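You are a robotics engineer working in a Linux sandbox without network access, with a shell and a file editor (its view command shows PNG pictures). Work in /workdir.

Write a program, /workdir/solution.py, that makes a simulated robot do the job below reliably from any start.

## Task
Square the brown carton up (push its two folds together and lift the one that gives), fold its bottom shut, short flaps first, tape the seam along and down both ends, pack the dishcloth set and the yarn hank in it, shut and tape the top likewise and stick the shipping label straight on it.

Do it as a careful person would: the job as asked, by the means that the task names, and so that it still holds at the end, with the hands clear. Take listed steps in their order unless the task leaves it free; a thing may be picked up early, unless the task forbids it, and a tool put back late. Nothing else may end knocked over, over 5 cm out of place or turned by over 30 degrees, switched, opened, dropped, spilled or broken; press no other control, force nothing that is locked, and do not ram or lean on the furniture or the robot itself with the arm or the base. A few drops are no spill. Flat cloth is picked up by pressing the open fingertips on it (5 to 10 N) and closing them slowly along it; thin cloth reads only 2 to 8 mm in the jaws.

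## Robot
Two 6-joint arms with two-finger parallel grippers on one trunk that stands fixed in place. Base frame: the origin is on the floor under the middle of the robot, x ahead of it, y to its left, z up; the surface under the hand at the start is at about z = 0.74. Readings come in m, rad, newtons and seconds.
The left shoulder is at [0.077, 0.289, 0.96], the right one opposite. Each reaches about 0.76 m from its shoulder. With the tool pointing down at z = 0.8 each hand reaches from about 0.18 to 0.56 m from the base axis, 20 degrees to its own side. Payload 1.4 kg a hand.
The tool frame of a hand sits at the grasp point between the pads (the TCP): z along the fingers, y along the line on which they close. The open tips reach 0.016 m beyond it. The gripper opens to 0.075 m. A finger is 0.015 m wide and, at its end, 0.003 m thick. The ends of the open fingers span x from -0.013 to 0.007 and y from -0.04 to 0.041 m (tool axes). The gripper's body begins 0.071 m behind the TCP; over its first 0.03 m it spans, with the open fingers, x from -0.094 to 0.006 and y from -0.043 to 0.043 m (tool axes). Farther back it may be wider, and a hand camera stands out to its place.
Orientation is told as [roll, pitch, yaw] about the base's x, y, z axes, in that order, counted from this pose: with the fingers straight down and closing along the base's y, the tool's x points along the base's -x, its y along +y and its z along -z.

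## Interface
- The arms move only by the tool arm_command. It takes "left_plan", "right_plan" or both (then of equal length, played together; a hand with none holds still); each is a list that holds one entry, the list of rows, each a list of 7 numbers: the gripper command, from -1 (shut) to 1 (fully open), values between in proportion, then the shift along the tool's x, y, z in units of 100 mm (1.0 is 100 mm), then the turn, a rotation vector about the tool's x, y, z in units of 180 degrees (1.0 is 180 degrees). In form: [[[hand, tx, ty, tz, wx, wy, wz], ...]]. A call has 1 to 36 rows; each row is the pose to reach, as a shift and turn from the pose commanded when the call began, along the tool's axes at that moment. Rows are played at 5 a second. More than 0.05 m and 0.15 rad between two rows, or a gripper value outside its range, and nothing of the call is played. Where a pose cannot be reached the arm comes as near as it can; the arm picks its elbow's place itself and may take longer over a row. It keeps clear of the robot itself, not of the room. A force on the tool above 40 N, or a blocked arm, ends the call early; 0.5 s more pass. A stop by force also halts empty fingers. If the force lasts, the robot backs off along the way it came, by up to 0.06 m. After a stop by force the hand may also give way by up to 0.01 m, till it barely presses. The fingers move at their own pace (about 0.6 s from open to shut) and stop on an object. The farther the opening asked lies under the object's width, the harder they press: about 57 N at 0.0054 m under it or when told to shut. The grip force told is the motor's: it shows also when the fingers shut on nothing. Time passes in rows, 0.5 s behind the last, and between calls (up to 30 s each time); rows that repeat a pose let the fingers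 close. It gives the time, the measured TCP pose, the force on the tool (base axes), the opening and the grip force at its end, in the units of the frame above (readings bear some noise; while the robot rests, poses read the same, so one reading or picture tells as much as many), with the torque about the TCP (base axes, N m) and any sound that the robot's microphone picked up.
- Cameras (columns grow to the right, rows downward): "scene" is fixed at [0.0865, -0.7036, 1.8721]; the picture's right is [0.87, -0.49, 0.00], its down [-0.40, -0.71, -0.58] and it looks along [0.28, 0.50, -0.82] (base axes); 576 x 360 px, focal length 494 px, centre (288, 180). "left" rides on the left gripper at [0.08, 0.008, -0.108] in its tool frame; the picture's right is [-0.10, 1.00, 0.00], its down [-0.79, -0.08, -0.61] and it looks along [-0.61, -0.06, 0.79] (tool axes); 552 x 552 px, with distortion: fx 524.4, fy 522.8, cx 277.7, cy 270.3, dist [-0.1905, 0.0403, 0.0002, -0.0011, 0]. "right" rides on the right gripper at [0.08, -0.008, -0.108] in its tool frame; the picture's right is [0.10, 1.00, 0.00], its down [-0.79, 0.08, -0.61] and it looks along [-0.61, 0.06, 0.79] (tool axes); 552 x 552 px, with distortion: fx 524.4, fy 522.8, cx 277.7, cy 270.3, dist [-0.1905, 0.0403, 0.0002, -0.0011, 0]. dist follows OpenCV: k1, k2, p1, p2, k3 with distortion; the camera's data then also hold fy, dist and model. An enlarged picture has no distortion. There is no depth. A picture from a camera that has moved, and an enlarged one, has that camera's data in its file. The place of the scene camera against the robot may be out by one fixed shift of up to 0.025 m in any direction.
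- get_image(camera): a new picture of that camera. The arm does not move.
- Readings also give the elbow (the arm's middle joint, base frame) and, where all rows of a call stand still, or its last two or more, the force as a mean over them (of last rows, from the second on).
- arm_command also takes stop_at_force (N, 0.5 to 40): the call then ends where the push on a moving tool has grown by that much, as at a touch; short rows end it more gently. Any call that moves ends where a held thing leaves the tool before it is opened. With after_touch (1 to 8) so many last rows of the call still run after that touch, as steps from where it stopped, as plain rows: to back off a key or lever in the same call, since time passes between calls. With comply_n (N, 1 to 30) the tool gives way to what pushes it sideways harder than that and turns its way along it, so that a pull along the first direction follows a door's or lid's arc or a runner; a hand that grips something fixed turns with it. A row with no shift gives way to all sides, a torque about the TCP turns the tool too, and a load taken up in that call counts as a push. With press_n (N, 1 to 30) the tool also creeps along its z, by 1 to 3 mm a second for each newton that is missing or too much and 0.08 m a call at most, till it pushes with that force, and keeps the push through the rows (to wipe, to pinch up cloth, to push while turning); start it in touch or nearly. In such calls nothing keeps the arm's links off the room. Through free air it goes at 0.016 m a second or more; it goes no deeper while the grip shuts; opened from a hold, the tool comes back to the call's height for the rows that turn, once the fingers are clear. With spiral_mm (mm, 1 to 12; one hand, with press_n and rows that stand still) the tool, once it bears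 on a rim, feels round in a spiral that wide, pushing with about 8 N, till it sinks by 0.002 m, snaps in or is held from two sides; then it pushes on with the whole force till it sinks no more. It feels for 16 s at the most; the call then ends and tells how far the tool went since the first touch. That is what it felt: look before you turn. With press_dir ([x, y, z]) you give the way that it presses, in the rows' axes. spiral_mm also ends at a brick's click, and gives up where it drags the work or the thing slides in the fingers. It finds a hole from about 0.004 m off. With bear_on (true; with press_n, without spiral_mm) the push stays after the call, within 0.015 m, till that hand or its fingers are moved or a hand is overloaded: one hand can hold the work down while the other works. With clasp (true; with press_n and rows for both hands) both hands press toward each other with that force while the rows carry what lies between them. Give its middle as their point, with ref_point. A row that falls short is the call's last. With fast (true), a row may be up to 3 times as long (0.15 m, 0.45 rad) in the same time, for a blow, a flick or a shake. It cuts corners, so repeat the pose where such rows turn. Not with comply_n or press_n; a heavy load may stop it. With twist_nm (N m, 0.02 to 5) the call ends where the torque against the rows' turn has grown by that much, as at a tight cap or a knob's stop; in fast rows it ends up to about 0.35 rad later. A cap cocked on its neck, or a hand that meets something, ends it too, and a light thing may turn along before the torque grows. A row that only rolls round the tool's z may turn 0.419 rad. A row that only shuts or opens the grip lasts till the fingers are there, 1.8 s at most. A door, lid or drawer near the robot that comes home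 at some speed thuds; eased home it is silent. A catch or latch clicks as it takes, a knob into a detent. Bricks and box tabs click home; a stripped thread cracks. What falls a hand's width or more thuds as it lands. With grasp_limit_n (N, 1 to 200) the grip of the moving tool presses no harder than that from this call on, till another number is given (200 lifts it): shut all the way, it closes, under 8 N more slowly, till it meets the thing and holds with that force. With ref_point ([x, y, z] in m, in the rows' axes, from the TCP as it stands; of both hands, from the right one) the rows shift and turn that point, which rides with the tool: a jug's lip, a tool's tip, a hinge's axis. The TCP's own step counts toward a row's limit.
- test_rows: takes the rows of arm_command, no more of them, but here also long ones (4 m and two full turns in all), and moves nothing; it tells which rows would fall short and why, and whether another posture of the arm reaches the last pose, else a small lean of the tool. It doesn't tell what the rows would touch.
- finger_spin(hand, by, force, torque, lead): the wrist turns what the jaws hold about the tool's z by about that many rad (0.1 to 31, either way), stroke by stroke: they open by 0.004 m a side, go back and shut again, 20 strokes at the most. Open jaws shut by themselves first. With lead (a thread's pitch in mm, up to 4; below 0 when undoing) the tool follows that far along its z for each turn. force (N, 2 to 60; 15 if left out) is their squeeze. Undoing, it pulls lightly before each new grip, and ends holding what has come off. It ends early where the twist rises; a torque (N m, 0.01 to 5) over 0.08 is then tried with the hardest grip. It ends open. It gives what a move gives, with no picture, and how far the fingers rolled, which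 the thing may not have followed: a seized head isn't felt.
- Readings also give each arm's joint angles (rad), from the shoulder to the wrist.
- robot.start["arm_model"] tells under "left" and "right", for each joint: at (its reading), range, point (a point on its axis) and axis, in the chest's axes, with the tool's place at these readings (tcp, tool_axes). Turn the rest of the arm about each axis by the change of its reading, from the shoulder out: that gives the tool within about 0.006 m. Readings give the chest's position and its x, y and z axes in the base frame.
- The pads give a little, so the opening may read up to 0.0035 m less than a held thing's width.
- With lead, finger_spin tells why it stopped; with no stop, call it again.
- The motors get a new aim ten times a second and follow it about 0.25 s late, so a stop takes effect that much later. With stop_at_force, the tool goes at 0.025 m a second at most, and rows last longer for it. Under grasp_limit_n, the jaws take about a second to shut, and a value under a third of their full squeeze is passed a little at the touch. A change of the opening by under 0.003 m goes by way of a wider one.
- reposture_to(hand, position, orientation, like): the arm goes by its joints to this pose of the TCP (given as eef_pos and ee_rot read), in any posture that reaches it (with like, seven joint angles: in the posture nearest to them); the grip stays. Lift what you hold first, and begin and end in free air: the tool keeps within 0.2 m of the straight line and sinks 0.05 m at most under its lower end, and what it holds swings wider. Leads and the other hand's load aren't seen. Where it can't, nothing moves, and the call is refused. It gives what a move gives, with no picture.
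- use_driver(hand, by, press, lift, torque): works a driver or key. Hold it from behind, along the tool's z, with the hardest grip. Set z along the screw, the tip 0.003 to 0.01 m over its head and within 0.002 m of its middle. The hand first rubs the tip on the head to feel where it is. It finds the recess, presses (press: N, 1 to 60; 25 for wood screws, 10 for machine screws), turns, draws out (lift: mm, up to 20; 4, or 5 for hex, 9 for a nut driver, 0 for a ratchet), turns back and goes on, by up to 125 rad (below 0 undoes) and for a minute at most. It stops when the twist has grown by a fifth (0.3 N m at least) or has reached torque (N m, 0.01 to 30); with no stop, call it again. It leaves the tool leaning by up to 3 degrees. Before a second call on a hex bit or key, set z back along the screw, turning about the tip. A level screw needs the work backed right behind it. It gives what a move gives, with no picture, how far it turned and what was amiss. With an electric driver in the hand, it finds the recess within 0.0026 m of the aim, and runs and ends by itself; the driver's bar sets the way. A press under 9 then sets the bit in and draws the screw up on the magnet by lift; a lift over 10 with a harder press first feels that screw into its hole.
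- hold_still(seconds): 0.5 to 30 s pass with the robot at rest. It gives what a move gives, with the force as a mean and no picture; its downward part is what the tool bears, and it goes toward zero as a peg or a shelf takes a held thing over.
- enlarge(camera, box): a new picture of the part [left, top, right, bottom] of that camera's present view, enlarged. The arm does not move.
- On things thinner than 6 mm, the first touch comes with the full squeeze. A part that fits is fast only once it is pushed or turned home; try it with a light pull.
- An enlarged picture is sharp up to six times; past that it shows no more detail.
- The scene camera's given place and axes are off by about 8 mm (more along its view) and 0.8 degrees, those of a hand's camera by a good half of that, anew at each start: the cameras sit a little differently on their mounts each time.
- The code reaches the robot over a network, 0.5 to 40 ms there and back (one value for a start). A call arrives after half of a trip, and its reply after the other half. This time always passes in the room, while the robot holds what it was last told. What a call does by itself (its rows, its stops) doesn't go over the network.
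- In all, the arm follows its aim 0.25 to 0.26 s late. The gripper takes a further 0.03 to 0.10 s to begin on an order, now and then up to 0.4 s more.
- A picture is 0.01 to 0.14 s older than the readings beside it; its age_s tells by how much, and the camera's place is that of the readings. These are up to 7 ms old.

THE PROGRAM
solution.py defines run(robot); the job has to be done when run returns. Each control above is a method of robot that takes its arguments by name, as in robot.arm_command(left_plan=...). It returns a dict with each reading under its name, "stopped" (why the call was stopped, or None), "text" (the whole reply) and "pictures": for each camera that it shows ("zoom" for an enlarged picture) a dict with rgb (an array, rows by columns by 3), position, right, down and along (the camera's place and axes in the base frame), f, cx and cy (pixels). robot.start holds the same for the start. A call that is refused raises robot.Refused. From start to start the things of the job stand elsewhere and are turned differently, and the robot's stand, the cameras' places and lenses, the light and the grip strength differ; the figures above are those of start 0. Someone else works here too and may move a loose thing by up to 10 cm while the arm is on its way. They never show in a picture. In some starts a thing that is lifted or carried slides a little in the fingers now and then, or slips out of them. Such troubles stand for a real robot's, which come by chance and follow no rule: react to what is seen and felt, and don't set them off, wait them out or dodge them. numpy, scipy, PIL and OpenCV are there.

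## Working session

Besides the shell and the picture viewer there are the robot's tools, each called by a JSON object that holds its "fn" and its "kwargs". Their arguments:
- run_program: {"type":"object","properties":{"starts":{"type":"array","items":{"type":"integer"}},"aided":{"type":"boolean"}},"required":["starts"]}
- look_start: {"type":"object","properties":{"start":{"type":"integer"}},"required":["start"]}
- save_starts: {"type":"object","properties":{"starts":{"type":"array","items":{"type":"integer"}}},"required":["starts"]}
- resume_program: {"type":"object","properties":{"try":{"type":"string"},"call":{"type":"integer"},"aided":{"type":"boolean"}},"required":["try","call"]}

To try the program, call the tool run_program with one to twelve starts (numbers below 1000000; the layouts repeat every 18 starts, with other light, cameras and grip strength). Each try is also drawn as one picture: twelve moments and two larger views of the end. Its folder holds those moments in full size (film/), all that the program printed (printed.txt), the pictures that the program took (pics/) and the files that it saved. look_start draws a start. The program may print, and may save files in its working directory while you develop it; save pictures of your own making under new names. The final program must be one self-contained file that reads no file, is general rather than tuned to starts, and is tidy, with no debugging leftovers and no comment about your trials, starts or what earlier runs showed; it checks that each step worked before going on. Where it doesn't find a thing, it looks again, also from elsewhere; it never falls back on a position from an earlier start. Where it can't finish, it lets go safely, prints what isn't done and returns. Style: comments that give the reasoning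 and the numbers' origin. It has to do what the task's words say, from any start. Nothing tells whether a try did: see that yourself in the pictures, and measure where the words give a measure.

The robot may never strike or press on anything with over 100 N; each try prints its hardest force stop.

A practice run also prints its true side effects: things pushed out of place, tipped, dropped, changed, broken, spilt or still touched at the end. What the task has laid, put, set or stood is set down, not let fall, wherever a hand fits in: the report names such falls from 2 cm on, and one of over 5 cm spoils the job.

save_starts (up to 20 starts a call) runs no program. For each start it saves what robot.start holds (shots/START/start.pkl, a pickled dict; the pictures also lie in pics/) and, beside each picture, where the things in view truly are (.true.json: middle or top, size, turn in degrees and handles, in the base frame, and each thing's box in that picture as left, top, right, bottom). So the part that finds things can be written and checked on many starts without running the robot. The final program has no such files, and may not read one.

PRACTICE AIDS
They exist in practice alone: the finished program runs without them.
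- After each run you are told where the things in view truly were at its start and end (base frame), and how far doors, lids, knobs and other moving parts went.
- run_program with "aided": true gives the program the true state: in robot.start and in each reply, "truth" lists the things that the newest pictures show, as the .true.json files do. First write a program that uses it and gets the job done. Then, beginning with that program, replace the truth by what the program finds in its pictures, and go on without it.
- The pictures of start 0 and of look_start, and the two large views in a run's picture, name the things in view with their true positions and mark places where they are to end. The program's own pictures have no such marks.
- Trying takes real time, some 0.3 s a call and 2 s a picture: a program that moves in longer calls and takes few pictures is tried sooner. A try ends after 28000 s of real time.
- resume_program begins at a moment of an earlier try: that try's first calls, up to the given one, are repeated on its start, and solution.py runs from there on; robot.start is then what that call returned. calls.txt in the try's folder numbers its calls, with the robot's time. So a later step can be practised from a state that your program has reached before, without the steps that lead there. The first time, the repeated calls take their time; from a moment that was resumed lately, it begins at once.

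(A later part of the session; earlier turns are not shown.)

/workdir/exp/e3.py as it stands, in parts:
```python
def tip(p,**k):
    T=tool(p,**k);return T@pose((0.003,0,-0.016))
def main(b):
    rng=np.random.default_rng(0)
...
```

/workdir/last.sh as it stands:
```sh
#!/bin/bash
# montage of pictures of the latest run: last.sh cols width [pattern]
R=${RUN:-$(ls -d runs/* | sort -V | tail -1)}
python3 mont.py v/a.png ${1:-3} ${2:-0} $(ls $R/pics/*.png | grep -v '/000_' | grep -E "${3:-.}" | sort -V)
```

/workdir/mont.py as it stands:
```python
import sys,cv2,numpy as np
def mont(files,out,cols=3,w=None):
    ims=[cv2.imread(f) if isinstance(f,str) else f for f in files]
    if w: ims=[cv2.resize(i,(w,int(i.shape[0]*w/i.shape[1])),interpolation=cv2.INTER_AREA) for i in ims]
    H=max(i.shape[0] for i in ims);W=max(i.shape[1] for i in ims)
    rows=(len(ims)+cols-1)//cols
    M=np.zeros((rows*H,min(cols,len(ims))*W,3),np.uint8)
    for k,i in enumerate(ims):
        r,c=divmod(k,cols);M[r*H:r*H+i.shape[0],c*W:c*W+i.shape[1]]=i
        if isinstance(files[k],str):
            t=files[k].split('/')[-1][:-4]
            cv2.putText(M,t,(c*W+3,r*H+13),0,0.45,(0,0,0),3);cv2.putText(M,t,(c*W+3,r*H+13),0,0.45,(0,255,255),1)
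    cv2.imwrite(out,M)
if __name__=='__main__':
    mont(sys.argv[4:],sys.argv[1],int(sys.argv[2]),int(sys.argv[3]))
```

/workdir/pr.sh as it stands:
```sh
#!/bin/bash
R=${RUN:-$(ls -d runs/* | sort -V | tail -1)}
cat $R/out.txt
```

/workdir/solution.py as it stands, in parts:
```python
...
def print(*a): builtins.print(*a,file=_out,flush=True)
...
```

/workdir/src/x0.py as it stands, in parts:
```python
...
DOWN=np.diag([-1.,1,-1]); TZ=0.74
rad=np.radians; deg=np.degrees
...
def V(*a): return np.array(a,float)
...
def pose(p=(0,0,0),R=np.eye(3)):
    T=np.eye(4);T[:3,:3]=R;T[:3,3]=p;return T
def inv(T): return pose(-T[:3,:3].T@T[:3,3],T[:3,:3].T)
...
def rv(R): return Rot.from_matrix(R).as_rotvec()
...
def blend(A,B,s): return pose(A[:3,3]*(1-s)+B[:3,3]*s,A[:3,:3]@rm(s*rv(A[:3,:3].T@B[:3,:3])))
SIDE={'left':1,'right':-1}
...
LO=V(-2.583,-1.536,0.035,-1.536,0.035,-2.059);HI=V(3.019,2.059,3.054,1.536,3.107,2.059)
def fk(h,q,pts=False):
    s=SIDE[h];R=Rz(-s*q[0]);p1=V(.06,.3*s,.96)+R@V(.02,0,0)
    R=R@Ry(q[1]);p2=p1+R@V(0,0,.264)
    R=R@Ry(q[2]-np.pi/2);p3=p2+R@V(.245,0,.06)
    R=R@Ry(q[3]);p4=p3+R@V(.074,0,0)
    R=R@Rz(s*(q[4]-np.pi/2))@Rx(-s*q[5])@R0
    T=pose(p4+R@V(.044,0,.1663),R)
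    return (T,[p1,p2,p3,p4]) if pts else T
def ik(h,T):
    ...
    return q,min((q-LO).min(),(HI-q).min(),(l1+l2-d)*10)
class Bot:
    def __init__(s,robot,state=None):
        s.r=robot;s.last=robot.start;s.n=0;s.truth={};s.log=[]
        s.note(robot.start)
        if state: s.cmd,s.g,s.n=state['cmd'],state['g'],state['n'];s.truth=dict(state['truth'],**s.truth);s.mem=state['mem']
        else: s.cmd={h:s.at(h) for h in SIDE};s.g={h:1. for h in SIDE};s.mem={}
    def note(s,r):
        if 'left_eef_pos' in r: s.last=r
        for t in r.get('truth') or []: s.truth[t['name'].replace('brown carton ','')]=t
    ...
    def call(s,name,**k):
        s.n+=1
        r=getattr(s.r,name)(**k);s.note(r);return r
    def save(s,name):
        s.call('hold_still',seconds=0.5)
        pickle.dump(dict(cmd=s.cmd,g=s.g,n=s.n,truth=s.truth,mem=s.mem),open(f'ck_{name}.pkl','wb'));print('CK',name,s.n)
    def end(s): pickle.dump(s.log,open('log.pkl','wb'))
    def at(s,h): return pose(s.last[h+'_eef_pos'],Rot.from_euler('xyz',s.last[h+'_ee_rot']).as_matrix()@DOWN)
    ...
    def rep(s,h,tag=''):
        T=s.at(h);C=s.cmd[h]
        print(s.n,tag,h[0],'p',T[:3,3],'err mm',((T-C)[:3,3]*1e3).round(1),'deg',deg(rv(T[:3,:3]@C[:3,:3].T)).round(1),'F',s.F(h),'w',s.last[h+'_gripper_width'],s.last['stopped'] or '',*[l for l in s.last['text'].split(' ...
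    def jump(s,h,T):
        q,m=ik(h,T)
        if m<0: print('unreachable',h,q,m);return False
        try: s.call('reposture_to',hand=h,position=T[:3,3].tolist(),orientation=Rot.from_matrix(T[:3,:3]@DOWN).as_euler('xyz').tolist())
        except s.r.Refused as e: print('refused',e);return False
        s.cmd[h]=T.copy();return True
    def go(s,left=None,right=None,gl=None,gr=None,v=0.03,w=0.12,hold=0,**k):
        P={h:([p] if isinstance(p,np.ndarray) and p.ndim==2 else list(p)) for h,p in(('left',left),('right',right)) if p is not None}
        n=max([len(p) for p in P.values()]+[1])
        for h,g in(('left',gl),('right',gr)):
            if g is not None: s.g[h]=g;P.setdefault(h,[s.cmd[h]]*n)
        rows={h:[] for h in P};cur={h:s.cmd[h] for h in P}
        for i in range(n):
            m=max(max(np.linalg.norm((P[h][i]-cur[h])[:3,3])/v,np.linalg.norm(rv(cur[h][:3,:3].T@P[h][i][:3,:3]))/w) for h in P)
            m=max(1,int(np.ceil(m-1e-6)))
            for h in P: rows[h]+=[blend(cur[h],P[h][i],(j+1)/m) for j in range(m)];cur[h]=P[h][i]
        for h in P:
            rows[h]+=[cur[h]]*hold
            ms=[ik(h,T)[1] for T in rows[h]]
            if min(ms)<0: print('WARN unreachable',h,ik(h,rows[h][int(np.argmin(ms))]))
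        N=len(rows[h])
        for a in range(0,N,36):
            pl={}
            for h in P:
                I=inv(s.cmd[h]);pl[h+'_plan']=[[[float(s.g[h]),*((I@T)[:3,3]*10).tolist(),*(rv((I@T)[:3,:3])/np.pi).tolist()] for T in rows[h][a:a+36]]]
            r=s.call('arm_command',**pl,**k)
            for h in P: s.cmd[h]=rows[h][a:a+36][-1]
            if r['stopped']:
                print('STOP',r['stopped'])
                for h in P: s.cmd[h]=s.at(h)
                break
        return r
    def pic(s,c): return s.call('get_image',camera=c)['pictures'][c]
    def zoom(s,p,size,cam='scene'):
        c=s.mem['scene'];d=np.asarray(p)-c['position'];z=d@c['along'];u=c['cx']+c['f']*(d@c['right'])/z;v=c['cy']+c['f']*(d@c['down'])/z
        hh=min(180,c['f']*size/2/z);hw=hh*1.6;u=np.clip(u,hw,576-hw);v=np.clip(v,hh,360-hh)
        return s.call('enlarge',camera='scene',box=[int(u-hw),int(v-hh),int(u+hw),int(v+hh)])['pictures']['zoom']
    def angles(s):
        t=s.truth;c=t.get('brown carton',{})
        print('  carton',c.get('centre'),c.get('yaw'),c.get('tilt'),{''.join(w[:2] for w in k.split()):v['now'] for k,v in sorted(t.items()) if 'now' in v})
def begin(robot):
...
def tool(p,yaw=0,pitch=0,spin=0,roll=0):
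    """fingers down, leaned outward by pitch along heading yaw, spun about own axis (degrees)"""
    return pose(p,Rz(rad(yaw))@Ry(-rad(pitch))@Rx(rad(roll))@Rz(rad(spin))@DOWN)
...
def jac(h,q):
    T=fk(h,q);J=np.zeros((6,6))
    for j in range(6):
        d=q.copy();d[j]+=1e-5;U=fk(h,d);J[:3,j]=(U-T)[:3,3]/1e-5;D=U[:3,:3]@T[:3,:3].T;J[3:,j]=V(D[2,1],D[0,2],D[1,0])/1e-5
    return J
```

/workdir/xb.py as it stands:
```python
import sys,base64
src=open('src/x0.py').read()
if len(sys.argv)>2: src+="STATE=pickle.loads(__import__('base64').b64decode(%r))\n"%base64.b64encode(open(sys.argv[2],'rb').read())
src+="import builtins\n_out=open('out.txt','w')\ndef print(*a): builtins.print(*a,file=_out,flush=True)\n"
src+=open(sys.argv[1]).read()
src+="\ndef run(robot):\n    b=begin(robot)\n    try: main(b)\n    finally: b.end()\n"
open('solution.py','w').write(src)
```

```bash
cd /workdir; ./pr.sh | grep -v '^left\|^chest'; cat > /tmp/f.py <<'E'
exec(open('src/x0.py').read())
import glob
L=pickle.load(open(sorted(glob.glob('runs/*/log.pkl'))[-1],'rb'))
np.set_printoptions(precision=2)
for h in SIDE:
  E=[];TT=[]
  for i in range(2,25):
    r=L[i][1];C=L[i+1][2][h]
    T=pose(r[h+'_eef_pos'],Rot.from_euler('xyz',r[h+'_ee_rot']).as_matrix()@DOWN)
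    q=np.delete(r[h+'_joint angles'],2)+0.0005*0;e=ik(h,C)[0]-q
    tau=-jac(h,q).T@np.r_[r[h+'_force'],r[h+'_moment']]
    dq=ik(h,C)[0]-ik(h,L[i][2][h])[0]
    if h=='right':print(i,(e*1000).round(0),np.sign(dq),tau)
    E.append(e);TT.append(tau)
  E=np.array(E);TT=np.array(TT);print((E*TT).sum(0)/(E*E).sum(0),np.median(abs(E[:14]),0)*1000)
E
python3 /tmp/f.py
```

```text
19 (0, 0, -0.02) l p [0.3238 0.3567 0.7548] err mm [ 1.8  1.2 21.7] deg [-1.  -0.4  0.9] F [-7.4  4.5 24.9] w 0.0 
19 (0, 0, -0.02) r p [ 0.4961 -0.1539  0.7493] err mm [ 4.1  1.6 16.2] deg [ 0.2 -0.6 -0.4] F [-3.  -1.7  6.2] w 0.0 
STOP stopped in row 3 (left hand): the force on the tool passed its limit at 54 N (the readings are from after the stop); the commanded pose is now the measured one
20 (0, 0, -0.05) l p [0.319  0.351  0.7569] err mm [0. 0. 0.] deg [0. 0. 0.] F [0.8 0.  0.6] w 0.0 stopped in row 3 (left hand): the force on the tool passed its limit at 54 N (the readings are from after the stop); the commanded pose is now the measured one
20 (0, 0, -0.05) r p [ 0.4948 -0.1532  0.7492] err mm [0. 0. 0.] deg [0. 0. 0.] F [ 1.1 -1.6  2.1] w 0.0 stopped in row 3 (left hand): the force on the tool passed its limit at 54 N (the readings are from after the stop); the commanded pose is now the measured one
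STOP stopped in row 5 (left hand): the force on the tool passed its limit at 44 N (the readings are from after the stop); the commanded pose is now the measured one
21 (0.02, 0, -0.05) l p [0.3146 0.3491 0.7561] err mm [0. 0. 0.] deg [0. 0. 0.] F [-1.3  0.5  1.5] w 0.0 stopped in row 5 (left hand): the force on the tool passed its limit at 44 N (the readings are from after the stop); the commanded pose is now the measured one
21 (0.02, 0, -0.05) r p [ 0.4952 -0.1531  0.7503] err mm [0. 0. 0.] deg [0. 0. 0.] F [0.3 0.1 1.9] w 0.0 stopped in row 5 (left hand): the force on the tool passed its limit at 44 N (the readings are from after the stop); the commanded pose is now the measured one
STOP stopped in row 6 (left hand): the force on the tool passed its limit at 52 N (the readings are from after the stop); the commanded pose is now the measured one
22 (-0.02, 0, -0.05) l p [0.3084 0.3457 0.7571] err mm [0. 0. 0.] deg [0. 0. 0.] F [0.4 0.8 1. ] w 0.0 stopped in row 6 (left hand): the force on the tool passed its limit at 52 N (the readings are from after the stop); the commanded pose is now the measured one
22 (-0.02, 0, -0.05) r p [ 0.4933 -0.1531  0.7489] err mm [0. 0. 0.] deg [0. 0. 0.] F [-2.7 -1.2  4.8] w 0.0 stopped in row 6 (left hand): the force on the tool passed its limit at 52 N (the readings are from after the stop); the commanded pose is now the measured one
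STOP stopped in row 7 (left hand): the force on the tool passed its limit at 45 N (the readings are from after the stop); the commanded pose is now the measured one
23 (0, 0.02, -0.05) l p [0.3084 0.3464 0.756 ] err mm [0. 0. 0.] deg [0. 0. 0.] F [0.5 0.8 1. ] w 0.0 stopped in row 7 (left hand): the force on the tool passed its limit at 45 N (the readings are from after the stop); the commanded pose is now the measured one
23 (0, 0.02, -0.05) r p [ 0.4929 -0.1527  0.7497] err mm [0. 0. 0.] deg [0. 0. 0.] F [0.2 0.7 1. ] w 0.0 stopped in row 7 (left hand): the force on the tool passed its limit at 45 N (the readings are from after the stop); the commanded pose is now the measured one
STOP stopped in row 5 (left hand): the force on the tool passed its limit at 50 N (the readings are from after the stop); the commanded pose is now the measured one
24 (0, -0.02, -0.05) l p [0.3068 0.3429 0.7585] err mm [0. 0. 0.] deg [0. 0. 0.] F [-1.  -0.4  1.8] w 0.0 stopped in row 5 (left hand): the force on the tool passed its limit at 50 N (the readings are from after the stop); the commanded pose is now the measured one
24 (0, -0.02, -0.05) r p [ 0.497  -0.154   0.7495] err mm [0. 0. 0.] deg [0. 0. 0.] F [0.3 0.2 1.8] w 0.0 stopped in row 5 (left hand): the force on the tool passed its limit at 50 N (the readings are from after the stop); the commanded pose is now the measured one
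25 (0, 0, 0.02) l p [0.3233 0.357  0.768 ] err mm [ 1.3  1.5 -5.1] deg [ 0.2 -0.5 -0.1] F [0.7 0.9 0.1] w 0.0 
25 (0, 0, 0.02) r p [ 0.4889 -0.1583  0.763 ] err mm [ -3.1  -2.8 -10.1] deg [-0.   0.8 -0.4] F [0.1 0.4 0. ] w 0.0 
STOP stopped in row 9 (right hand): the force on the tool changed by as much as was asked; the commanded pose now lies on the row's line, as far along as the tool got
26  r p [ 0.497  -0.1561  0.7495] err mm [0. 0. 0.] deg [0. 0. 0.] F [ 0.1 -0.6  0. ] w 0.0 stopped in row 9 (right hand): the force on the tool changed by as much as was asked; the commanded pose now lies on the row's line, as far along as the tool got
t: 80.6
right_eef_pos: [0.497, -0.1561, 0.7495]
right_ee_rot: [0.358, -0.366, -0.011]
right_force: [0.1, -0.6, 0.0]
right_moment: [0.03, -0.02, -0.04]
right_gripper_width: 0.0
right_grip_force: 43.9
right_joint angles: [0.201, 0.799, 0.0, 1.728, 0.183, 1.297, 0.204]
right_elbow: [0.2648, -0.2581, 1.144]
right joints allow a turn about the tool's z of: [1.92, -2.269]
stops so far: 5, the hardest at 54 N
stopped in row 9 (right hand): the force on the tool changed by as much as was asked; the commanded pose now lies on the row's line, as far along as the tool got
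27  r p [ 0.4935 -0.1573  0.7881] err mm [ -3.5  -1.2 -11.4] deg [-0.3  1.   0. ] F [ 0.2  0.  -1.7] w 0.0 
28  r p [ 0.5021 -0.1553  0.7761] err mm [5.1 0.8 6.6] deg [ 0.  -0.7 -0. ] F [0.4 0.1 1. ] w 0.0 
[21.89 50.66 38.77  8.71  6.13  1.78] [ 4.69  9.26  9.29 10.13  9.96  9.5 ]
2 [ -2.   6.  -6.   6. -11. -17.] [-1. -1.  1. -1. -1. -1.] [-0.1   0.04 -0.29 -0.3   0.03 -0.1 ]
3 [ 11.  10. -12.   6.  13.  11.] [ 1.  1. -1. -1.  1.  1.] [ 0.19 -0.37 -0.62 -0.27 -0.02  0.01]
4 [-0.  2. 11. -5. 13. 13.] [-1.  1. -1.  1.  1.  1.] [ 0.15 -0.21 -0.47 -0.39  0.   -0.01]
5 [  4. -10.   1.   3.  14.   5.] [ 1. -1.  1. -1.  1.  1.] [ 0.15 -0.28  0.03  0.19  0.07 -0.03]
6 [-1. 22. -0.  2. -7. -6.] [-1.  1. -1.  1. -1. -1.] [ 0.26  0.16  0.21  0.16 -0.08  0.  ]
7 [  4. -10.  10.   2.  11.   6.] [ 1. -1.  1. -1.  1.  1.] [ 0.28  0.31  0.5   0.23 -0.15  0.04]
8 [-0. 10. -9. -7. -4. -5.] [-1.  1. -1. -1. -1. -1.] [-0.31 -0.27 -0.6  -0.38  0.15 -0.08]
9 [ -6.  11. -13.  10.  -8.   6.] [-1.  1. -1.  1. -1.  1.] [ 0.03 -0.63 -1.02 -0.61 -0.04  0.12]
10 [ -4.  12. -12.   4. -10.   9.] [-1.  1. -1.  1. -1.  1.] [-0.45 -0.39 -1.01 -0.77  0.08  0.15]
11 [ -8.   2. -13.   5. -10. -18.] [-1. -1.  1.  1. -1. -1.] [-0.1  -0.14 -0.21 -0.07 -0.01 -0.01]
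12 [  5.  13. -13.  -5.   9. -11.] [ 1.  1. -1. -1.  1. -1.] [ 0.24 -0.45 -0.92 -0.69 -0.07 -0.05]
13 [ -2.  -6. -12.  22.  -9.  -7.] [-1. -1.  1.  1. -1. -1.] [-0.09 -0.03  0.71  0.7   0.04  0.02]
14 [  2.   7.  -5. -10.  10.   5.] [ 1. -1. -1. -1.  1.  1.] [ 0.02  0.07 -0.3  -0.33  0.01  0.03]
15 [ -2. -18.  13.  -7.  -7.  10.] [-1. -1.  1. -1. -1.  1.] [-0.26  0.25  0.74  0.45  0.12 -0.09]
16 [ 1.  8. -7.  1.  7. -6.] [ 1.  1. -1.  1.  1. -1.] [ 0.13 -0.04 -0.49 -0.41 -0.    0.04]
17 [ -5.  16. -16.   7.  -9. -10.] [-1.  1. -1. -1. -1. -1.] [-0.09 -0.29 -0.92 -0.69  0.03 -0.  ]
18 [ -3.  12.  20. -18. -11. -10.] [ 1.  1.  1. -1.  1.  1.] [-0.2   0.03 -0.12 -0.14  0.03 -0.07]
19 [ -2.  36.  10. -33.  -4.  -8.] [ 0.  1.  1. -1.  0. -1.] [ 0.3   1.98  0.2  -0.44  0.21 -0.05]
20 [ 0.  2. -0. -1.  1.  1.] [-1. -1. -1.  1. -1.  1.] [ 0.82  1.06  0.8   0.27 -0.15  0.06]
21 [ 1. -0.  1.  1. -0. -0.] [-1.  1. -1.  1. -1.  1.] [ 0.11  0.95  0.64  0.22 -0.02 -0.08]
22 [-0. -1.  1.  1.  1.  2.] [-1. -1.  1. -1. -1. -1.] [ 0.28  1.69  0.25 -0.13 -0.07 -0.  ]
23 [-1. -0.  1. -1. -1.  1.] [ 1.  1. -1.  1.  1.  1.] [-0.22  0.5   0.37  0.13  0.02 -0.04]
24 [ 1.  0. -1. -1. -1.  1.] [-1.  1.  1. -1. -1. -1.] [-0.    0.85  0.57  0.17  0.11 -0.08]
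[26.18 11.57 33.04 10.04 -3.16  2.75] [ 3.06  9.97 11.7   5.41 10.26  8.32]
```

```bash
cd /workdir; cat > /tmp/f.py <<'E'
exec(open('src/x0.py').read())
np.set_printoptions(precision=2)
for f,idx in (('runs/005_start5/log.pkl',[8,9,12,14,16]),('runs/006_start5/log.pkl',[19])):
 L=pickle.load(open(f,'rb'))
 for h in SIDE:
  for i in idx:
    r=L[i][1];C=L[i+1][2][h]
    q=np.delete(r[h+'_joint angles'],2);e=ik(h,C)[0]-q
    tau=-jac(h,q).T@np.r_[r[h+'_force'],r[h+'_moment']]
    print(h,i,(e*1000).round(0),tau,r[h+'_force'],r[h+'_moment'])
E
python3 /tmp/f.py
```

```text
left 8 [  0.  28.   5. -21.  -5.  -1.] [-0.21  0.71 -0.02 -0.45  0.27 -0.13] [-0.7, -0.6, 2.9] [0.0, 0.06, 0.0]
left 9 [  0.  37.   5. -29.   2.  -1.] [ 0.39  1.9   0.65 -0.49  0.29 -0.09] [-0.4, 1.2, 6.0] [0.01, 0.02, -0.03]
left 12 [ 21.   2.  21. -24.  -2.  14.] [ 2.02  1.89  1.48  0.23 -0.35  0.12] [1.4, 5.8, 4.2] [-0.05, 0.01, -0.03]
left 14 [ 21.   2.  21. -24.  -2.  14.] [ 1.83  1.72  1.46  0.3  -0.32  0.12] [1.7, 5.3, 3.6] [-0.05, 0.03, -0.05]
left 16 [ 21.   4.  21. -24.  -2.  14.] [ 1.8   2.22  1.92  0.45 -0.23  0.12] [2.6, 5.2, 4.5] [-0.01, 0.0, -0.05]
right 8 [ -3.  24.  -2. -17.  -0.  -9.] [ 0.09  0.8  -0.19 -0.44  0.28 -0.07] [-1.7, -1.1, 3.4] [-0.04, 0.01, 0.0]
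right 9 [  2.  31.  -1. -25.  18.  -9.] [ 0.17  1.48  0.1  -0.46  0.48 -0.09] [-1.7, -1.4, 5.3] [-0.03, 0.0, 0.02]
right 12 [ 1.  8. -6. -4.  5.  7.] [ 0.44  0.31  0.45  0.23 -0.09  0.06] [1.2, -0.7, 0.2] [0.02, -0.02, 0.04]
right 14 [  5. -18.  -8.   5.   4.  10.] [ 0.27 -0.32  0.27  0.31 -0.26  0.08] [1.5, 0.0, -1.7] [0.0, -0.01, 0.03]
right 16 [  9. -16.  -7.   4.   7.  13.] [ 0.01 -0.44 -0.26 -0.03 -0.11  0.02] [-0.1, -0.1, -1.1] [0.02, 0.02, 0.0]
left 19 [ 14.  78.  13. -90.  18.  -8.] [ 1.46  4.99  1.16 -1.19  0.34 -0.11] [-7.4, 4.5, 24.9] [0.04, 0.1, -0.15]
right 19 [ -2.  36.  10. -33.  -4.  -8.] [ 0.3   1.98  0.2  -0.44  0.21 -0.05] [-3.0, -1.7, 6.2] [0.0, 0.04, 0.0]
```

```bash
cd /workdir; python3 - <<'E'
s=open('src/x0.py').read()
a=s.index("    def go(s");b=s.index("    def pic(s")
new='''    def go(s,left=None,right=None,gl=None,gr=None,fl=None,fr=None,v=0.03,w=0.12,hold=0,**k):
        P={h:([p] if isinstance(p,np.ndarray) and p.ndim==2 else list(p)) for h,p in(('left',left),('right',right)) if p is not None}
        n=max([len(p) for p in P.values()]+[1]);Fs={}
        for h,g,f in(('left',gl,fl),('right',gr,fr)):
            if g is not None: s.g[h]=g
            if h not in P and (g is not None or f is not None):
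                P[h]=[s.aim[h]]*n
                if f is None: f=s.f[h]
            if h in P: Fs[h]=np.broadcast_to(np.zeros(3) if f is None else np.asarray(f,float),(n,3))
        rows={h:[] for h in P};cur={h:(s.aim[h],s.f[h]) for h in P}
        for i in range(n):
            m=max(max(np.linalg.norm((P[h][i]-cur[h][0])[:3,3])/v,np.linalg.norm(rv(cur[h][0][:3,:3].T@P[h][i][:3,:3]))/w,np.linalg.norm(Fs[h][i]-cur[h][1])/4) for h in P)
            m=max(1,int(np.ceil(m-1e-6)))
            for h in P: rows[h]+=[(blend(cur[h][0],P[h][i],(j+1)/m),cur[h][1]+(Fs[h][i]-cur[h][1])*(j+1)/m) for j in range(m)];cur[h]=(P[h][i],Fs[h][i])
        C={}
        for h in P:
            rows[h]+=[cur[h]]*hold;C[h]=[];q0=ik(h,s.aim[h])[0];bad=None
            for T,f in rows[h]:
                q,m=ik(h,T)
                if m<0: bad=q,m
                s.lag[h]=np.clip(s.lag[h]+(q-q0)/0.006,-1,1);q0=q
                C[h].append(fk(h,np.clip(q+DEAD*s.lag[h]+jac(h,q)[:3].T@f/KP,LO+.002,HI-.002)))
            if bad: print('WARN unreachable',h,*bad)
        N=len(rows[h])
        for a in range(0,N,36):
            pl={}
            for h in P:
                I=inv(s.cmd[h]);pl[h+'_plan']=[[[float(s.g[h]),*((I@T)[:3,3]*10).tolist(),*(rv((I@T)[:3,:3])/np.pi).tolist()] for T in C[h][a:a+36]]]
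            r=s.call('arm_command',**pl,**k)
            for h in P: s.cmd[h]=C[h][a:a+36][-1];s.aim[h],s.f[h]=rows[h][a:a+36][-1]
            if r['stopped']:
                print('STOP',s.n,r['stopped'])
                for h in P: s.aim[h]=s.cmd[h]=s.at(h);s.f[h]=np.zeros(3)
                break
        return r
'''
s=s[:a]+new+s[b:]
s=s.replace("        if state: s.cmd,s.g,s.n=state['cmd'],state['g'],state['n'];s.truth=dict(state['truth'],**s.truth);s.mem=state['mem']","        if state: t=s.truth;s.__dict__.update(state);s.truth.update(t)")
s=s.replace("s.g={h:1. for h in SIDE};s.mem={}","s.g={h:1. for h in SIDE};s.mem={};s.aim=dict(s.cmd);s.f={h:np.zeros(3) for h in SIDE};s.lag={h:np.zeros(6) for h in SIDE}")
s=s.replace("dict(cmd=s.cmd,g=s.g,n=s.n,truth=s.truth,mem=s.mem)","{k:getattr(s,k) for k in 'cmd g n truth mem aim f lag'.split()}")
s=s.replace("C=s.cmd[h]\n","C=s.aim[h]\n").replace("s.cmd[h]=T.copy();return True","s.aim[h]=s.cmd[h]=T.copy();s.f[h]=np.zeros(3);return True")
s=s.replace("class Bot:","KP=V(80,80,80,14,12,10);DEAD=V(6,11,10,7,9,9)/1000\nclass Bot:")
s=s.replace("{''.join(w[:2] for w in k.split()):v['now'] for k,v in sorted(t.items()) if 'now' in v})","'wall',[t.get(k+' wall',{}).get('now') for k in('left','right')],*[(e,[t.get(f'{k} {e} flap',{}).get('now') for k in('left','right','front','back')]) for e in('bottom','top')])")
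s+='''def tip(p,**k):
    return tool(p,**k)@pose((0.003,0,-0.016))
'''
open('src/x0.py','w').write(s)
E
cat > exp/e2.py <<'E'
def main(b):
    x=0.413;y0=-0.2
    b.go(gr=-1,gl=-1)
    L=lambda y,z,r=-35:tip((x,y+y0,TZ+z),roll=r)
    R=lambda y,z,r=40:tip((x,y+y0,TZ+z),roll=r)
    b.go(L(0.295,0.12),R(-0.115,0.12))
    b.go(L(0.295,0),R(-0.115,0),v=0.015,fl=(0,0,-2),fr=(0,0,-2));b.rep('left');b.rep('right')
    b.go(L(0.279,0),R(-0.099,0),v=0.005,fl=(0,-8,-3),fr=(0,8,-2));b.rep('left');b.rep('right');b.pic('left');b.pic('right');b.zoom((x,-0.15,0.8),0.4);b.angles()
    for a,f in ((5,8),(10,8),(20,5),(35,3),(50,2),(70,1),(90,1)):
        a=rad(a)
        b.go(right=R(0.055-0.154*np.cos(a),min(0.15*np.sin(a)-0.004,0.13)),v=0.007,fr=(0,f,0),fl=(0,-f,-3));b.rep('right',deg(a));b.angles()
    b.zoom((x,-0.15,0.8),0.4);b.angles()
    b.go(right=R(-0.1,0.16),v=0.01);b.angles();b.zoom((x,-0.15,0.8),0.4);b.angles()
    b.call('hold_still',seconds=5);b.angles()
E
python3 xb.py exp/e2.py
```

```text
(no output)
```

{"fn": "run_program", "kwargs": {"starts": [10], "aided": true}}

```text
start 10: the program ran to its end; ended at 27 s after 18 calls; force stops 0; side effects: parcel is still touched; picture: runs/007_start10/film.png
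truly, at the start (base frame, m): brown carton middle [0.413, -0.035, 0.742], turned -90.0 degrees; dishcloth set middle [0.346, 0.227, 0.765], turned -68.0 degrees; brown carton inside top [0.368, -0.035, 0.818], turned -90.0 degrees; yarn hank middle [0.506, 0.326, 0.766], turned -78.0 degrees; shipping label middle [0.538, -0.46, 0.815], turned -90.0 degrees; brown carton back bottom flap middle [0.324, -0.185, 0.751], turned to 0.0 degrees (shut 90.0, open 0.0); brown carton back wall middle [0.413, -0.185, 0.751], turned to 178.0 degrees (shut 90.0, open 0.0); brown carton front bottom flap middle [0.324, -0.035, 0.742], turned to 0.0 degrees (shut 90.0, open 0.0); brown carton left bottom flap middle [0.328, 0.0, 0.748], turned to 0.0 degrees (shut 90.0, open 0.0); brown carton left wall middle [0.413, 0.0, 0.748], turned to 2.0 degrees (shut 90.0, open 0.0); brown carton left top flap middle [0.498, 0.0, 0.748], turned to 0.0 degrees (shut 90.0, open 0.0); brown carton back top flap middle [0.502, -0.185, 0.751], turned to 0.0 degrees (shut 90.0, open 0.0); brown carton front top flap middle [0.502, -0.035, 0.742], turned to 0.0 degrees (shut 90.0, open 0.0); red tape gun middle [0.347, -0.484, 0.769], turned -80.0 degrees
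truly, at the end (base frame, m): brown carton middle [0.418, -0.028, 0.742], turned -91.0 degrees; dishcloth set middle [0.341, 0.242, 0.765], turned -65.0 degrees; brown carton inside top [0.374, -0.027, 0.818], turned -91.0 degrees; yarn hank middle [0.506, 0.326, 0.766], turned -78.0 degrees; shipping label middle [0.538, -0.46, 0.815], turned -90.0 degrees; brown carton left wall middle [0.419, 0.007, 0.748], turned to 2.0 degrees (shut 90.0, open 0.0); brown carton left bottom flap middle [0.334, 0.008, 0.748], turned to 0.1 degrees (shut 90.0, open 0.0); brown carton left top flap middle [0.504, 0.006, 0.748], turned to 0.1 degrees (shut 90.0, open 0.0); brown carton front bottom flap middle [0.329, -0.027, 0.742], turned to 0.0 degrees (shut 90.0, open 0.0); brown carton front top flap middle [0.507, -0.03, 0.742], turned to -0.0 degrees (shut 90.0, open 0.0); brown carton right wall middle [0.415, -0.213, 0.744], turned to 2.0 degrees (shut 90.0, open 0.0); brown carton back wall middle [0.416, -0.178, 0.751], turned to 178.0 degrees (shut 90.0, open 0.0); brown carton right bottom flap middle [0.33, -0.212, 0.744], turned to -0.0 degrees (shut 90.0, open 0.0); brown carton right top flap middle [0.5, -0.215, 0.744], turned to -0.0 degrees (shut 90.0, open 0.0); brown carton back bottom flap middle [0.327, -0.176, 0.751], turned to 0.4 degrees (shut 90.0, open 0.0); brown carton back top flap middle [0.504, -0.18, 0.751], turned to 0.4 degrees (shut 90.0, open 0.0)
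truly, parts that move: brown carton back bottom flap turns from 90 (shut) to 0 (open) degrees: 0 at the start, 0 to 0.4 on the way, 0.4 at the end; brown carton back wall turns from 90 (shut) to 0 (open) degrees: 178 at the start, 178 to 178 on the way, 178 at the end; brown carton front bottom flap turns from 90 (shut) to 0 (open) degrees: 0 at the start, 0 to 0 on the way, 0 at the end; brown carton left bottom flap turns from 90 (shut) to 0 (open) degrees: 0 at the start, 0 to 0.1 on the way, 0.1 at the end; brown carton left wall turns from 90 (shut) to 0 (open) degrees: 2 at the start, 2 to 2.1 on the way, 2 at the end; brown carton left top flap turns from 90 (shut) to 0 (open) degrees: 0 at the start, 0 to 0.1 on the way, 0.1 at the end; brown carton back top flap turns from 90 (shut) to 0 (open) degrees: 0 at the start, 0 to 0.4 on the way, 0.4 at the end; brown carton front top flap turns from 90 (shut) to 0 (open) degrees: 0 at the start, 0 to 0 on the way, -0 at the end
```

```bash
cd /workdir; ./pr.sh; ./last.sh 3 500
```

```text
3  l p [0.4103 0.1052 0.7641] err mm [ 0.3  1.  11. ] deg [-0.5  0.1  0.1] F [-1.4  0.3  9.1] w 0.0 
3  r p [ 0.4095 -0.3267  0.7556] err mm [-0.5 -1.4  3.3] deg [-0.1 -0.6  0.2] F [-1.2 -2.6  6.2] w 0.0 
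4  l p [0.4057 0.0806 0.7546] err mm [-4.3 -7.6  1.5] deg [-1.6  0.8 -0.7] F [-2.3  8.4  4.2] w 0.0 
4  r p [ 0.4093 -0.302   0.7567] err mm [-0.7  7.3  4.4] deg [1.4 0.6 0.1] F [ 1.2 -9.2  3.3] w 0.0 
  carton [0.413, -0.034, 0.742] -90.0 0 wall [2.0, 2.0] ('bottom', [0.0, -0.0, 0.0, 0.0]) ('top', [0.0, None, 0.0, 0.0])
8 5.0 r p [ 0.4089 -0.3018  0.7591] err mm [-1.1  6.9 -2.2] deg [ 1.4  0.5 -0. ] F [ 1.4 -7.2 -1.5] w 0.0 
  carton [0.413, -0.034, 0.742] -90.0 0 wall [2.0, 2.0] ('bottom', [0.0, -0.0, 0.0, 0.0]) ('top', [0.0, None, 0.0, 0.0])
9 10.0 r p [ 0.409  -0.3013  0.7725] err mm [-1.   5.6 -1.8] deg [1.3 0.5 0.1] F [ 0.  -7.  -1.3] w 0.0 
  carton [0.413, -0.034, 0.746] -90.0 2 wall [2.0, 2.0] ('bottom', [0.0, -0.0, 0.0, 0.0]) ('top', [0.0, None, 0.0, 0.0])
10 20.0 r p [ 0.4074 -0.2995  0.7953] err mm [-2.6  0.5 -4.3] deg [ 0.4  0.5 -0. ] F [ 0.2 -6.4 -1.5] w 0.0 
  carton [0.413, -0.034, 0.753] -90.0 6 wall [2.0, 2.0] ('bottom', [0.0, -0.0, 0.0, 0.0]) ('top', [0.0, None, 0.0, 0.0])
11 35.0 r p [ 0.4105 -0.2924  0.8292] err mm [  0.5 -11.   -5.1] deg [-2.1 -0.6 -0. ] F [-0.4 -5.5  0.3] w 0.0 
  carton [0.414, -0.031, 0.763] -90.0 11 wall [2.0, 2.0] ('bottom', [0.0, -0.0, 0.0, 0.0]) ('top', [0.0, None, 0.0, 0.0])
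12 50.0 r p [ 0.416  -0.2782  0.8579] err mm [  6.  -23.9  -5.3] deg [-3.7 -2.4 -0.6] F [  1.  -11.1   2.3] w 0.0 
  carton [0.417, -0.024, 0.772] -89.0 16 wall [2.0, 2.0] ('bottom', [0.0, -0.0, 0.0, 0.0]) ('top', [0.0, None, 0.0, 0.0])
13 70.0 r p [ 0.428  -0.2572  0.8775] err mm [ 18.  -49.2  -4.8] deg [-9.5 -5.3 -1.8] F [  2.9 -17.    5.2] w 0.0 
  carton [0.422, -0.01, 0.777] -87.0 19 wall [2.0, 2.0] ('bottom', [0.0, -0.0, 0.0, 0.0]) ('top', [0.0, None, 0.0, 0.0])
14 90.0 r p [ 0.4569 -0.2399  0.8743] err mm [ 46.9 -84.6  -8. ] deg [-16.1 -11.4  -4.9] F [  4.3 -23.1   6.7] w 0.0 
  carton [0.431, 0.002, 0.777] -82.0 19 wall [2.1, 2.0] ('bottom', [0.0, -0.0, 0.0, 0.0]) ('top', [0.0, None, 0.0, 0.0])
  carton [0.431, 0.002, 0.777] -82.0 19 wall [2.1, 2.0] ('bottom', [0.0, -0.0, 0.0, 0.0]) ('top', [0.0, None, 0.0, 0.0])
  carton [0.418, -0.028, 0.742] -91.0 0 wall [2.0, 2.0] ('bottom', [0.1, -0.0, 0.0, 0.4]) ('top', [0.1, None, -0.0, 0.4])
  carton [0.418, -0.028, 0.742] -91.0 0 wall [2.0, 2.0] ('bottom', [0.1, -0.0, 0.0, 0.4]) ('top', [0.1, None, -0.0, 0.4])
  carton [0.418, -0.028, 0.742] -91.0 0 wall [2.0, 2.0] ('bottom', [0.1, -0.0, 0.0, 0.4]) ('top', [0.1, None, -0.0, 0.4])
```

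View /workdir/v/a.png

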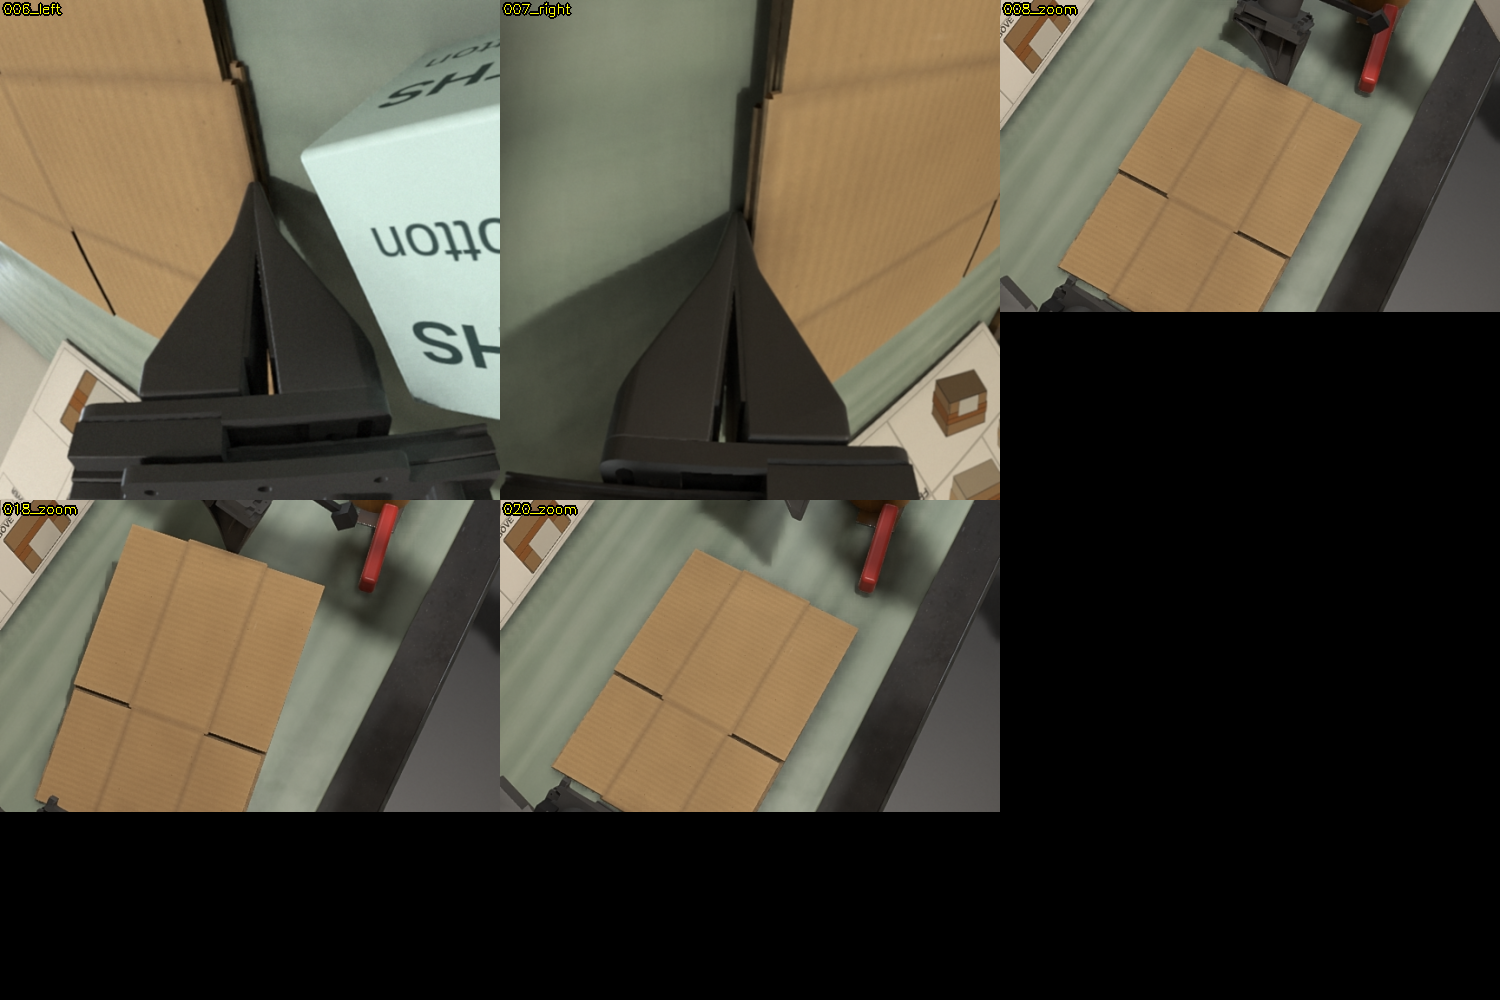

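```bash
cd /workdir; cat > exp/e2.py <<'E'
def main(b):
    x=0.413;y0=-0.2
    b.go(gr=-1,gl=-1)
    L=lambda y,z,r:tip((x,y+y0,TZ+z),roll=-r)
    R=lambda y,z,r:tip((x,y+y0,TZ+z),roll=r)
    b.go(L(0.295,0.12,0),tip((x+.03,-.31,TZ+.012),pitch=20,roll=20))
    b.pic('right');b.call('enlarge',camera='right',box=[230,170,380,320])
    for rl,rr in ((0,0),(12,12),(0,25),(25,0)):
        b.go(L(0.295,0.02,rl),R(-0.115,0.02,rr))
        b.go(L(0.295,0,rl),R(-0.115,0,rr),v=0.015,fl=(0,0,-1),fr=(0,0,-1));b.rep('left');b.rep('right')
        b.go(L(0.279,0,rl),R(-0.099,0,rr),v=0.005,fl=(0,-5,-1),fr=(0,5,0))
        for f in (15,28):
            b.go(fl=(0,-f,-1),fr=(0,f,0));b.rep('right',f);b.angles()
        b.go(fl=(0,-f,-1),fr=(0,f,3));b.rep('right',f);b.angles()
        b.call('enlarge',camera='right',box=[200,170,350,320])
        if b.truth['left wall']['now']>5: break
        b.go(fl=(0,0,0),fr=(0,0,0))
E
python3 xb.py exp/e2.py
```

```text
(no output)
```

{"fn": "run_program", "kwargs": {"starts": [10], "aided": true}}

```text
start 10: the program ran to its end; ended at 41 s after 36 calls; force stops 0; side effects: parcel back is still touched; picture: runs/008_start10/film.png
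truly, at the start (base frame, m): brown carton middle [0.413, -0.035, 0.742], turned -90.0 degrees; dishcloth set middle [0.346, 0.227, 0.765], turned -68.0 degrees; brown carton inside top [0.368, -0.035, 0.818], turned -90.0 degrees; yarn hank middle [0.506, 0.326, 0.766], turned -78.0 degrees; shipping label middle [0.538, -0.46, 0.815], turned -90.0 degrees; brown carton back bottom flap middle [0.324, -0.185, 0.751], turned to 0.0 degrees (shut 90.0, open 0.0); brown carton back wall middle [0.413, -0.185, 0.751], turned to 178.0 degrees (shut 90.0, open 0.0); brown carton front bottom flap middle [0.324, -0.035, 0.742], turned to 0.0 degrees (shut 90.0, open 0.0); brown carton left bottom flap middle [0.328, 0.0, 0.748], turned to 0.0 degrees (shut 90.0, open 0.0); brown carton left wall middle [0.413, 0.0, 0.748], turned to 2.0 degrees (shut 90.0, open 0.0); brown carton left top flap middle [0.498, 0.0, 0.748], turned to 0.0 degrees (shut 90.0, open 0.0); brown carton back top flap middle [0.502, -0.185, 0.751], turned to 0.0 degrees (shut 90.0, open 0.0); brown carton front top flap middle [0.502, -0.035, 0.742], turned to 0.0 degrees (shut 90.0, open 0.0); red tape gun middle [0.347, -0.484, 0.769], turned -80.0 degrees
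truly, at the end (base frame, m): brown carton middle [0.406, -0.037, 0.742], turned -90.0 degrees; dishcloth set middle [0.346, 0.227, 0.765], turned -68.0 degrees; brown carton inside top [0.361, -0.037, 0.818], turned -90.0 degrees; yarn hank middle [0.506, 0.326, 0.766], turned -78.0 degrees; shipping label middle [0.538, -0.46, 0.815], turned -90.0 degrees; brown carton right wall middle [0.405, -0.222, 0.744], turned to 2.0 degrees (shut 90.0, open 0.0); brown carton left wall middle [0.406, -0.002, 0.748], turned to 2.0 degrees (shut 90.0, open 0.0); brown carton back wall middle [0.405, -0.187, 0.751], turned to 178.0 degrees (shut 90.0, open 0.0); brown carton left bottom flap middle [0.321, -0.001, 0.748], turned to 0.0 degrees (shut 90.0, open 0.0); brown carton left top flap middle [0.491, -0.002, 0.748], turned to -0.1 degrees (shut 90.0, open 0.0); brown carton right bottom flap middle [0.32, -0.221, 0.744], turned to -0.0 degrees (shut 90.0, open 0.0); brown carton back top flap middle [0.494, -0.187, 0.751], turned to 0.0 degrees (shut 90.0, open 0.0); brown carton back bottom flap middle [0.316, -0.186, 0.751], turned to 0.0 degrees (shut 90.0, open 0.0); brown carton front bottom flap middle [0.317, -0.036, 0.742], turned to 0.0 degrees (shut 90.0, open 0.0); brown carton front top flap middle [0.494, -0.037, 0.742], turned to 0.4 degrees (shut 90.0, open 0.0); red tape gun middle [0.347, -0.484, 0.769], turned -80.0 degrees
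truly, parts that move: brown carton back bottom flap turns from 90 (shut) to 0 (open) degrees: 0 at the start, 0 to 0 on the way, 0 at the end; brown carton back wall turns from 90 (shut) to 0 (open) degrees: 178 at the start, 178 to 178 on the way, 178 at the end; brown carton front bottom flap turns from 90 (shut) to 0 (open) degrees: 0 at the start, 0 to 0 on the way, 0 at the end; brown carton left bottom flap turns from 90 (shut) to 0 (open) degrees: 0 at the start, 0 to 0 on the way, 0 at the end; brown carton left wall turns from 90 (shut) to 0 (open) degrees: 2 at the start, 2 to 2 on the way, 2 at the end; brown carton left top flap turns from 90 (shut) to 0 (open) degrees: 0 at the start, -0.1 to 0 on the way, -0.1 at the end; brown carton back top flap turns from 90 (shut) to 0 (open) degrees: 0 at the start, 0 to 0 on the way, 0 at the end; brown carton front top flap turns from 90 (shut) to 0 (open) degrees: 0 at the start, 0 to 0.5 on the way, 0.4 at the end
```

```bash
cd /workdir; ./pr.sh; ./last.sh 3 450
```

```text
6  l p [0.408  0.0938 0.7559] err mm [-2.  -1.2 -0.1] deg [ 0.1  0.2 -0. ] F [2.2 0.1 2.6] w 0.0 
6  r p [ 0.4089 -0.3135  0.7555] err mm [-1.1  1.5 -0.5] deg [-0.3 -0.1 -0. ] F [ 0.3 -0.2  5.7] w 0.0 
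8 15 r p [ 0.4089 -0.2979  0.7558] err mm [-1.1  1.1 -0.2] deg [-0.5 -0.   0.1] F [ -1.1 -12.6   0.4] w 0.0 
  carton [0.413, -0.039, 0.742] -90.0 0 wall [2.0, 2.0] ('bottom', [0.0, -0.0, 0.0, 0.0]) ('top', [0.0, -0.0, 0.0, 0.0])
9 28 r p [ 0.4061 -0.2927  0.756 ] err mm [-3.9  6.3  0. ] deg [-0.   0.6  0.5] F [ -0.4 -24.2   0.8] w 0.0 
  carton [0.409, -0.037, 0.742] -90.0 0 wall [2.0, 2.0] ('bottom', [0.0, -0.0, 0.0, 0.0]) ('top', [-0.0, 0.3, 0.4, 0.0])
10 28 r p [ 0.405  -0.292   0.7564] err mm [-5.   7.   0.4] deg [-0.   0.9  0.4] F [ -1.7 -23.8   1. ] w 0.0 
  carton [0.409, -0.036, 0.742] -90.0 0 wall [2.0, 2.0] ('bottom', [0.0, -0.0, 0.0, 0.0]) ('top', [-0.0, 0.3, 0.5, 0.0])
14  l p [0.4107 0.1019 0.7543] err mm [ 0.7  3.6 -1.4] deg [0.1 0.2 0.1] F [0.9 1.  3.1] w 0.0 
14  r p [ 0.4122 -0.3188  0.7562] err mm [ 2.2 -0.5  0.5] deg [-0.  -0.5  0.4] F [-1.5 -0.7  5. ] w 0.0 
16 15 r p [ 0.4113 -0.2946  0.7575] err mm [1.3 7.7 1.8] deg [ 2.   0.1 -0. ] F [  1.9 -13.9   1.7] w 0.0 
  carton [0.409, -0.035, 0.742] -90.0 0 wall [2.0, 2.0] ('bottom', [0.0, -0.0, 0.0, 0.0]) ('top', [-0.0, 0.3, 0.4, 0.0])
17 28 r p [ 0.4096 -0.2914  0.7578] err mm [-0.4 10.9  2.1] deg [ 2.4  0.1 -0. ] F [  2.  -23.1   1.6] w 0.0 
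  carton [0.409, -0.035, 0.742] -90.0 0 wall [2.0, 2.0] ('bottom', [0.0, -0.0, 0.0, 0.0]) ('top', [-0.0, 0.3, 0.4, 0.0])
18 28 r p [ 0.4097 -0.2913  0.7581] err mm [-0.3 11.   2.4] deg [ 2.3  0.1 -0. ] F [  1.1 -24.7  -0.6] w 0.0 
  carton [0.409, -0.035, 0.742] -90.0 0 wall [2.0, 2.0] ('bottom', [0.0, -0.0, 0.0, 0.0]) ('top', [-0.0, 0.3, 0.4, 0.0])
22  l p [0.4083 0.0949 0.7558] err mm [-1.7 -0.1 -0.2] deg [ 0.2 -0.2 -0.2] F [-2.5  1.1  2.8] w 0.0 
22  r p [ 0.4118 -0.3217  0.7565] err mm [1.8 0.1 2. ] deg [ 0.1 -0.4  0.3] F [-2.6 -0.5  4.6] w 0.0 
24 15 r p [ 0.4101 -0.2998  0.758 ] err mm [0.1 6.  3.5] deg [ 1.7 -0.  -0.5] F [  1.6 -15.1   0.7] w 0.0 
  carton [0.408, -0.037, 0.742] -90.0 0 wall [2.0, 2.0] ('bottom', [0.0, -0.0, 0.0, 0.0]) ('top', [-0.1, 0.3, 0.4, 0.0])
25 28 r p [ 0.4098 -0.2966  0.758 ] err mm [-0.2  9.2  3.5] deg [ 2.  -0.1 -0.4] F [ -1.3 -24.    2.3] w 0.0 
  carton [0.407, -0.037, 0.742] -90.0 0 wall [2.0, 2.0] ('bottom', [0.0, -0.0, 0.0, 0.0]) ('top', [-0.1, 0.3, 0.4, 0.0])
26 28 r p [ 0.4101 -0.2938  0.7588] err mm [ 0.1 12.   4.3] deg [ 1.9 -0.2  0. ] F [  0.5 -24.3  -1.5] w 0.0 
  carton [0.407, -0.034, 0.742] -90.0 0 wall [2.0, 2.0] ('bottom', [0.0, -0.0, 0.0, 0.0]) ('top', [-0.1, 0.3, 0.4, 0.0])
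30  l p [0.4075 0.1031 0.7532] err mm [-2.5  1.3 -1.3] deg [ 0.2 -0.1  0.1] F [-1.  -0.2  3.3] w 0.0 
30  r p [ 0.4103 -0.3139  0.7555] err mm [ 0.3  1.1 -0.5] deg [-0.2 -0.3 -0.1] F [ 0.8 -1.1  6.7] w 0.0 
32 15 r p [ 0.4098 -0.2969  0.7559] err mm [-0.2  2.1 -0.1] deg [-0.  -0.1  0. ] F [ -1.2 -14.    2. ] w 0.0 
  carton [0.408, -0.039, 0.742] -91.0 0 wall [2.0, 2.0] ('bottom', [0.0, -0.0, 0.0, 0.0]) ('top', [-0.1, 0.3, 0.4, 0.0])
33 28 r p [ 0.4098 -0.2919  0.7558] err mm [-0.2  7.1 -0.2] deg [ 0.3 -0.1  0.1] F [  0.4 -24.5   4.5] w 0.0 
  carton [0.405, -0.037, 0.742] -90.0 0 wall [2.0, 2.0] ('bottom', [0.0, -0.0, 0.0, 0.0]) ('top', [-0.1, 0.3, 0.4, 0.0])
34 28 r p [ 0.4099 -0.2921  0.7561] err mm [-0.1  6.9  0.1] deg [ 0.3 -0.2  0.1] F [  1.7 -24.3   0.7] w 0.0 
  carton [0.405, -0.037, 0.742] -90.0 0 wall [2.0, 2.0] ('bottom', [0.0, -0.0, 0.0, 0.0]) ('top', [-0.1, 0.3, 0.4, 0.0])
```

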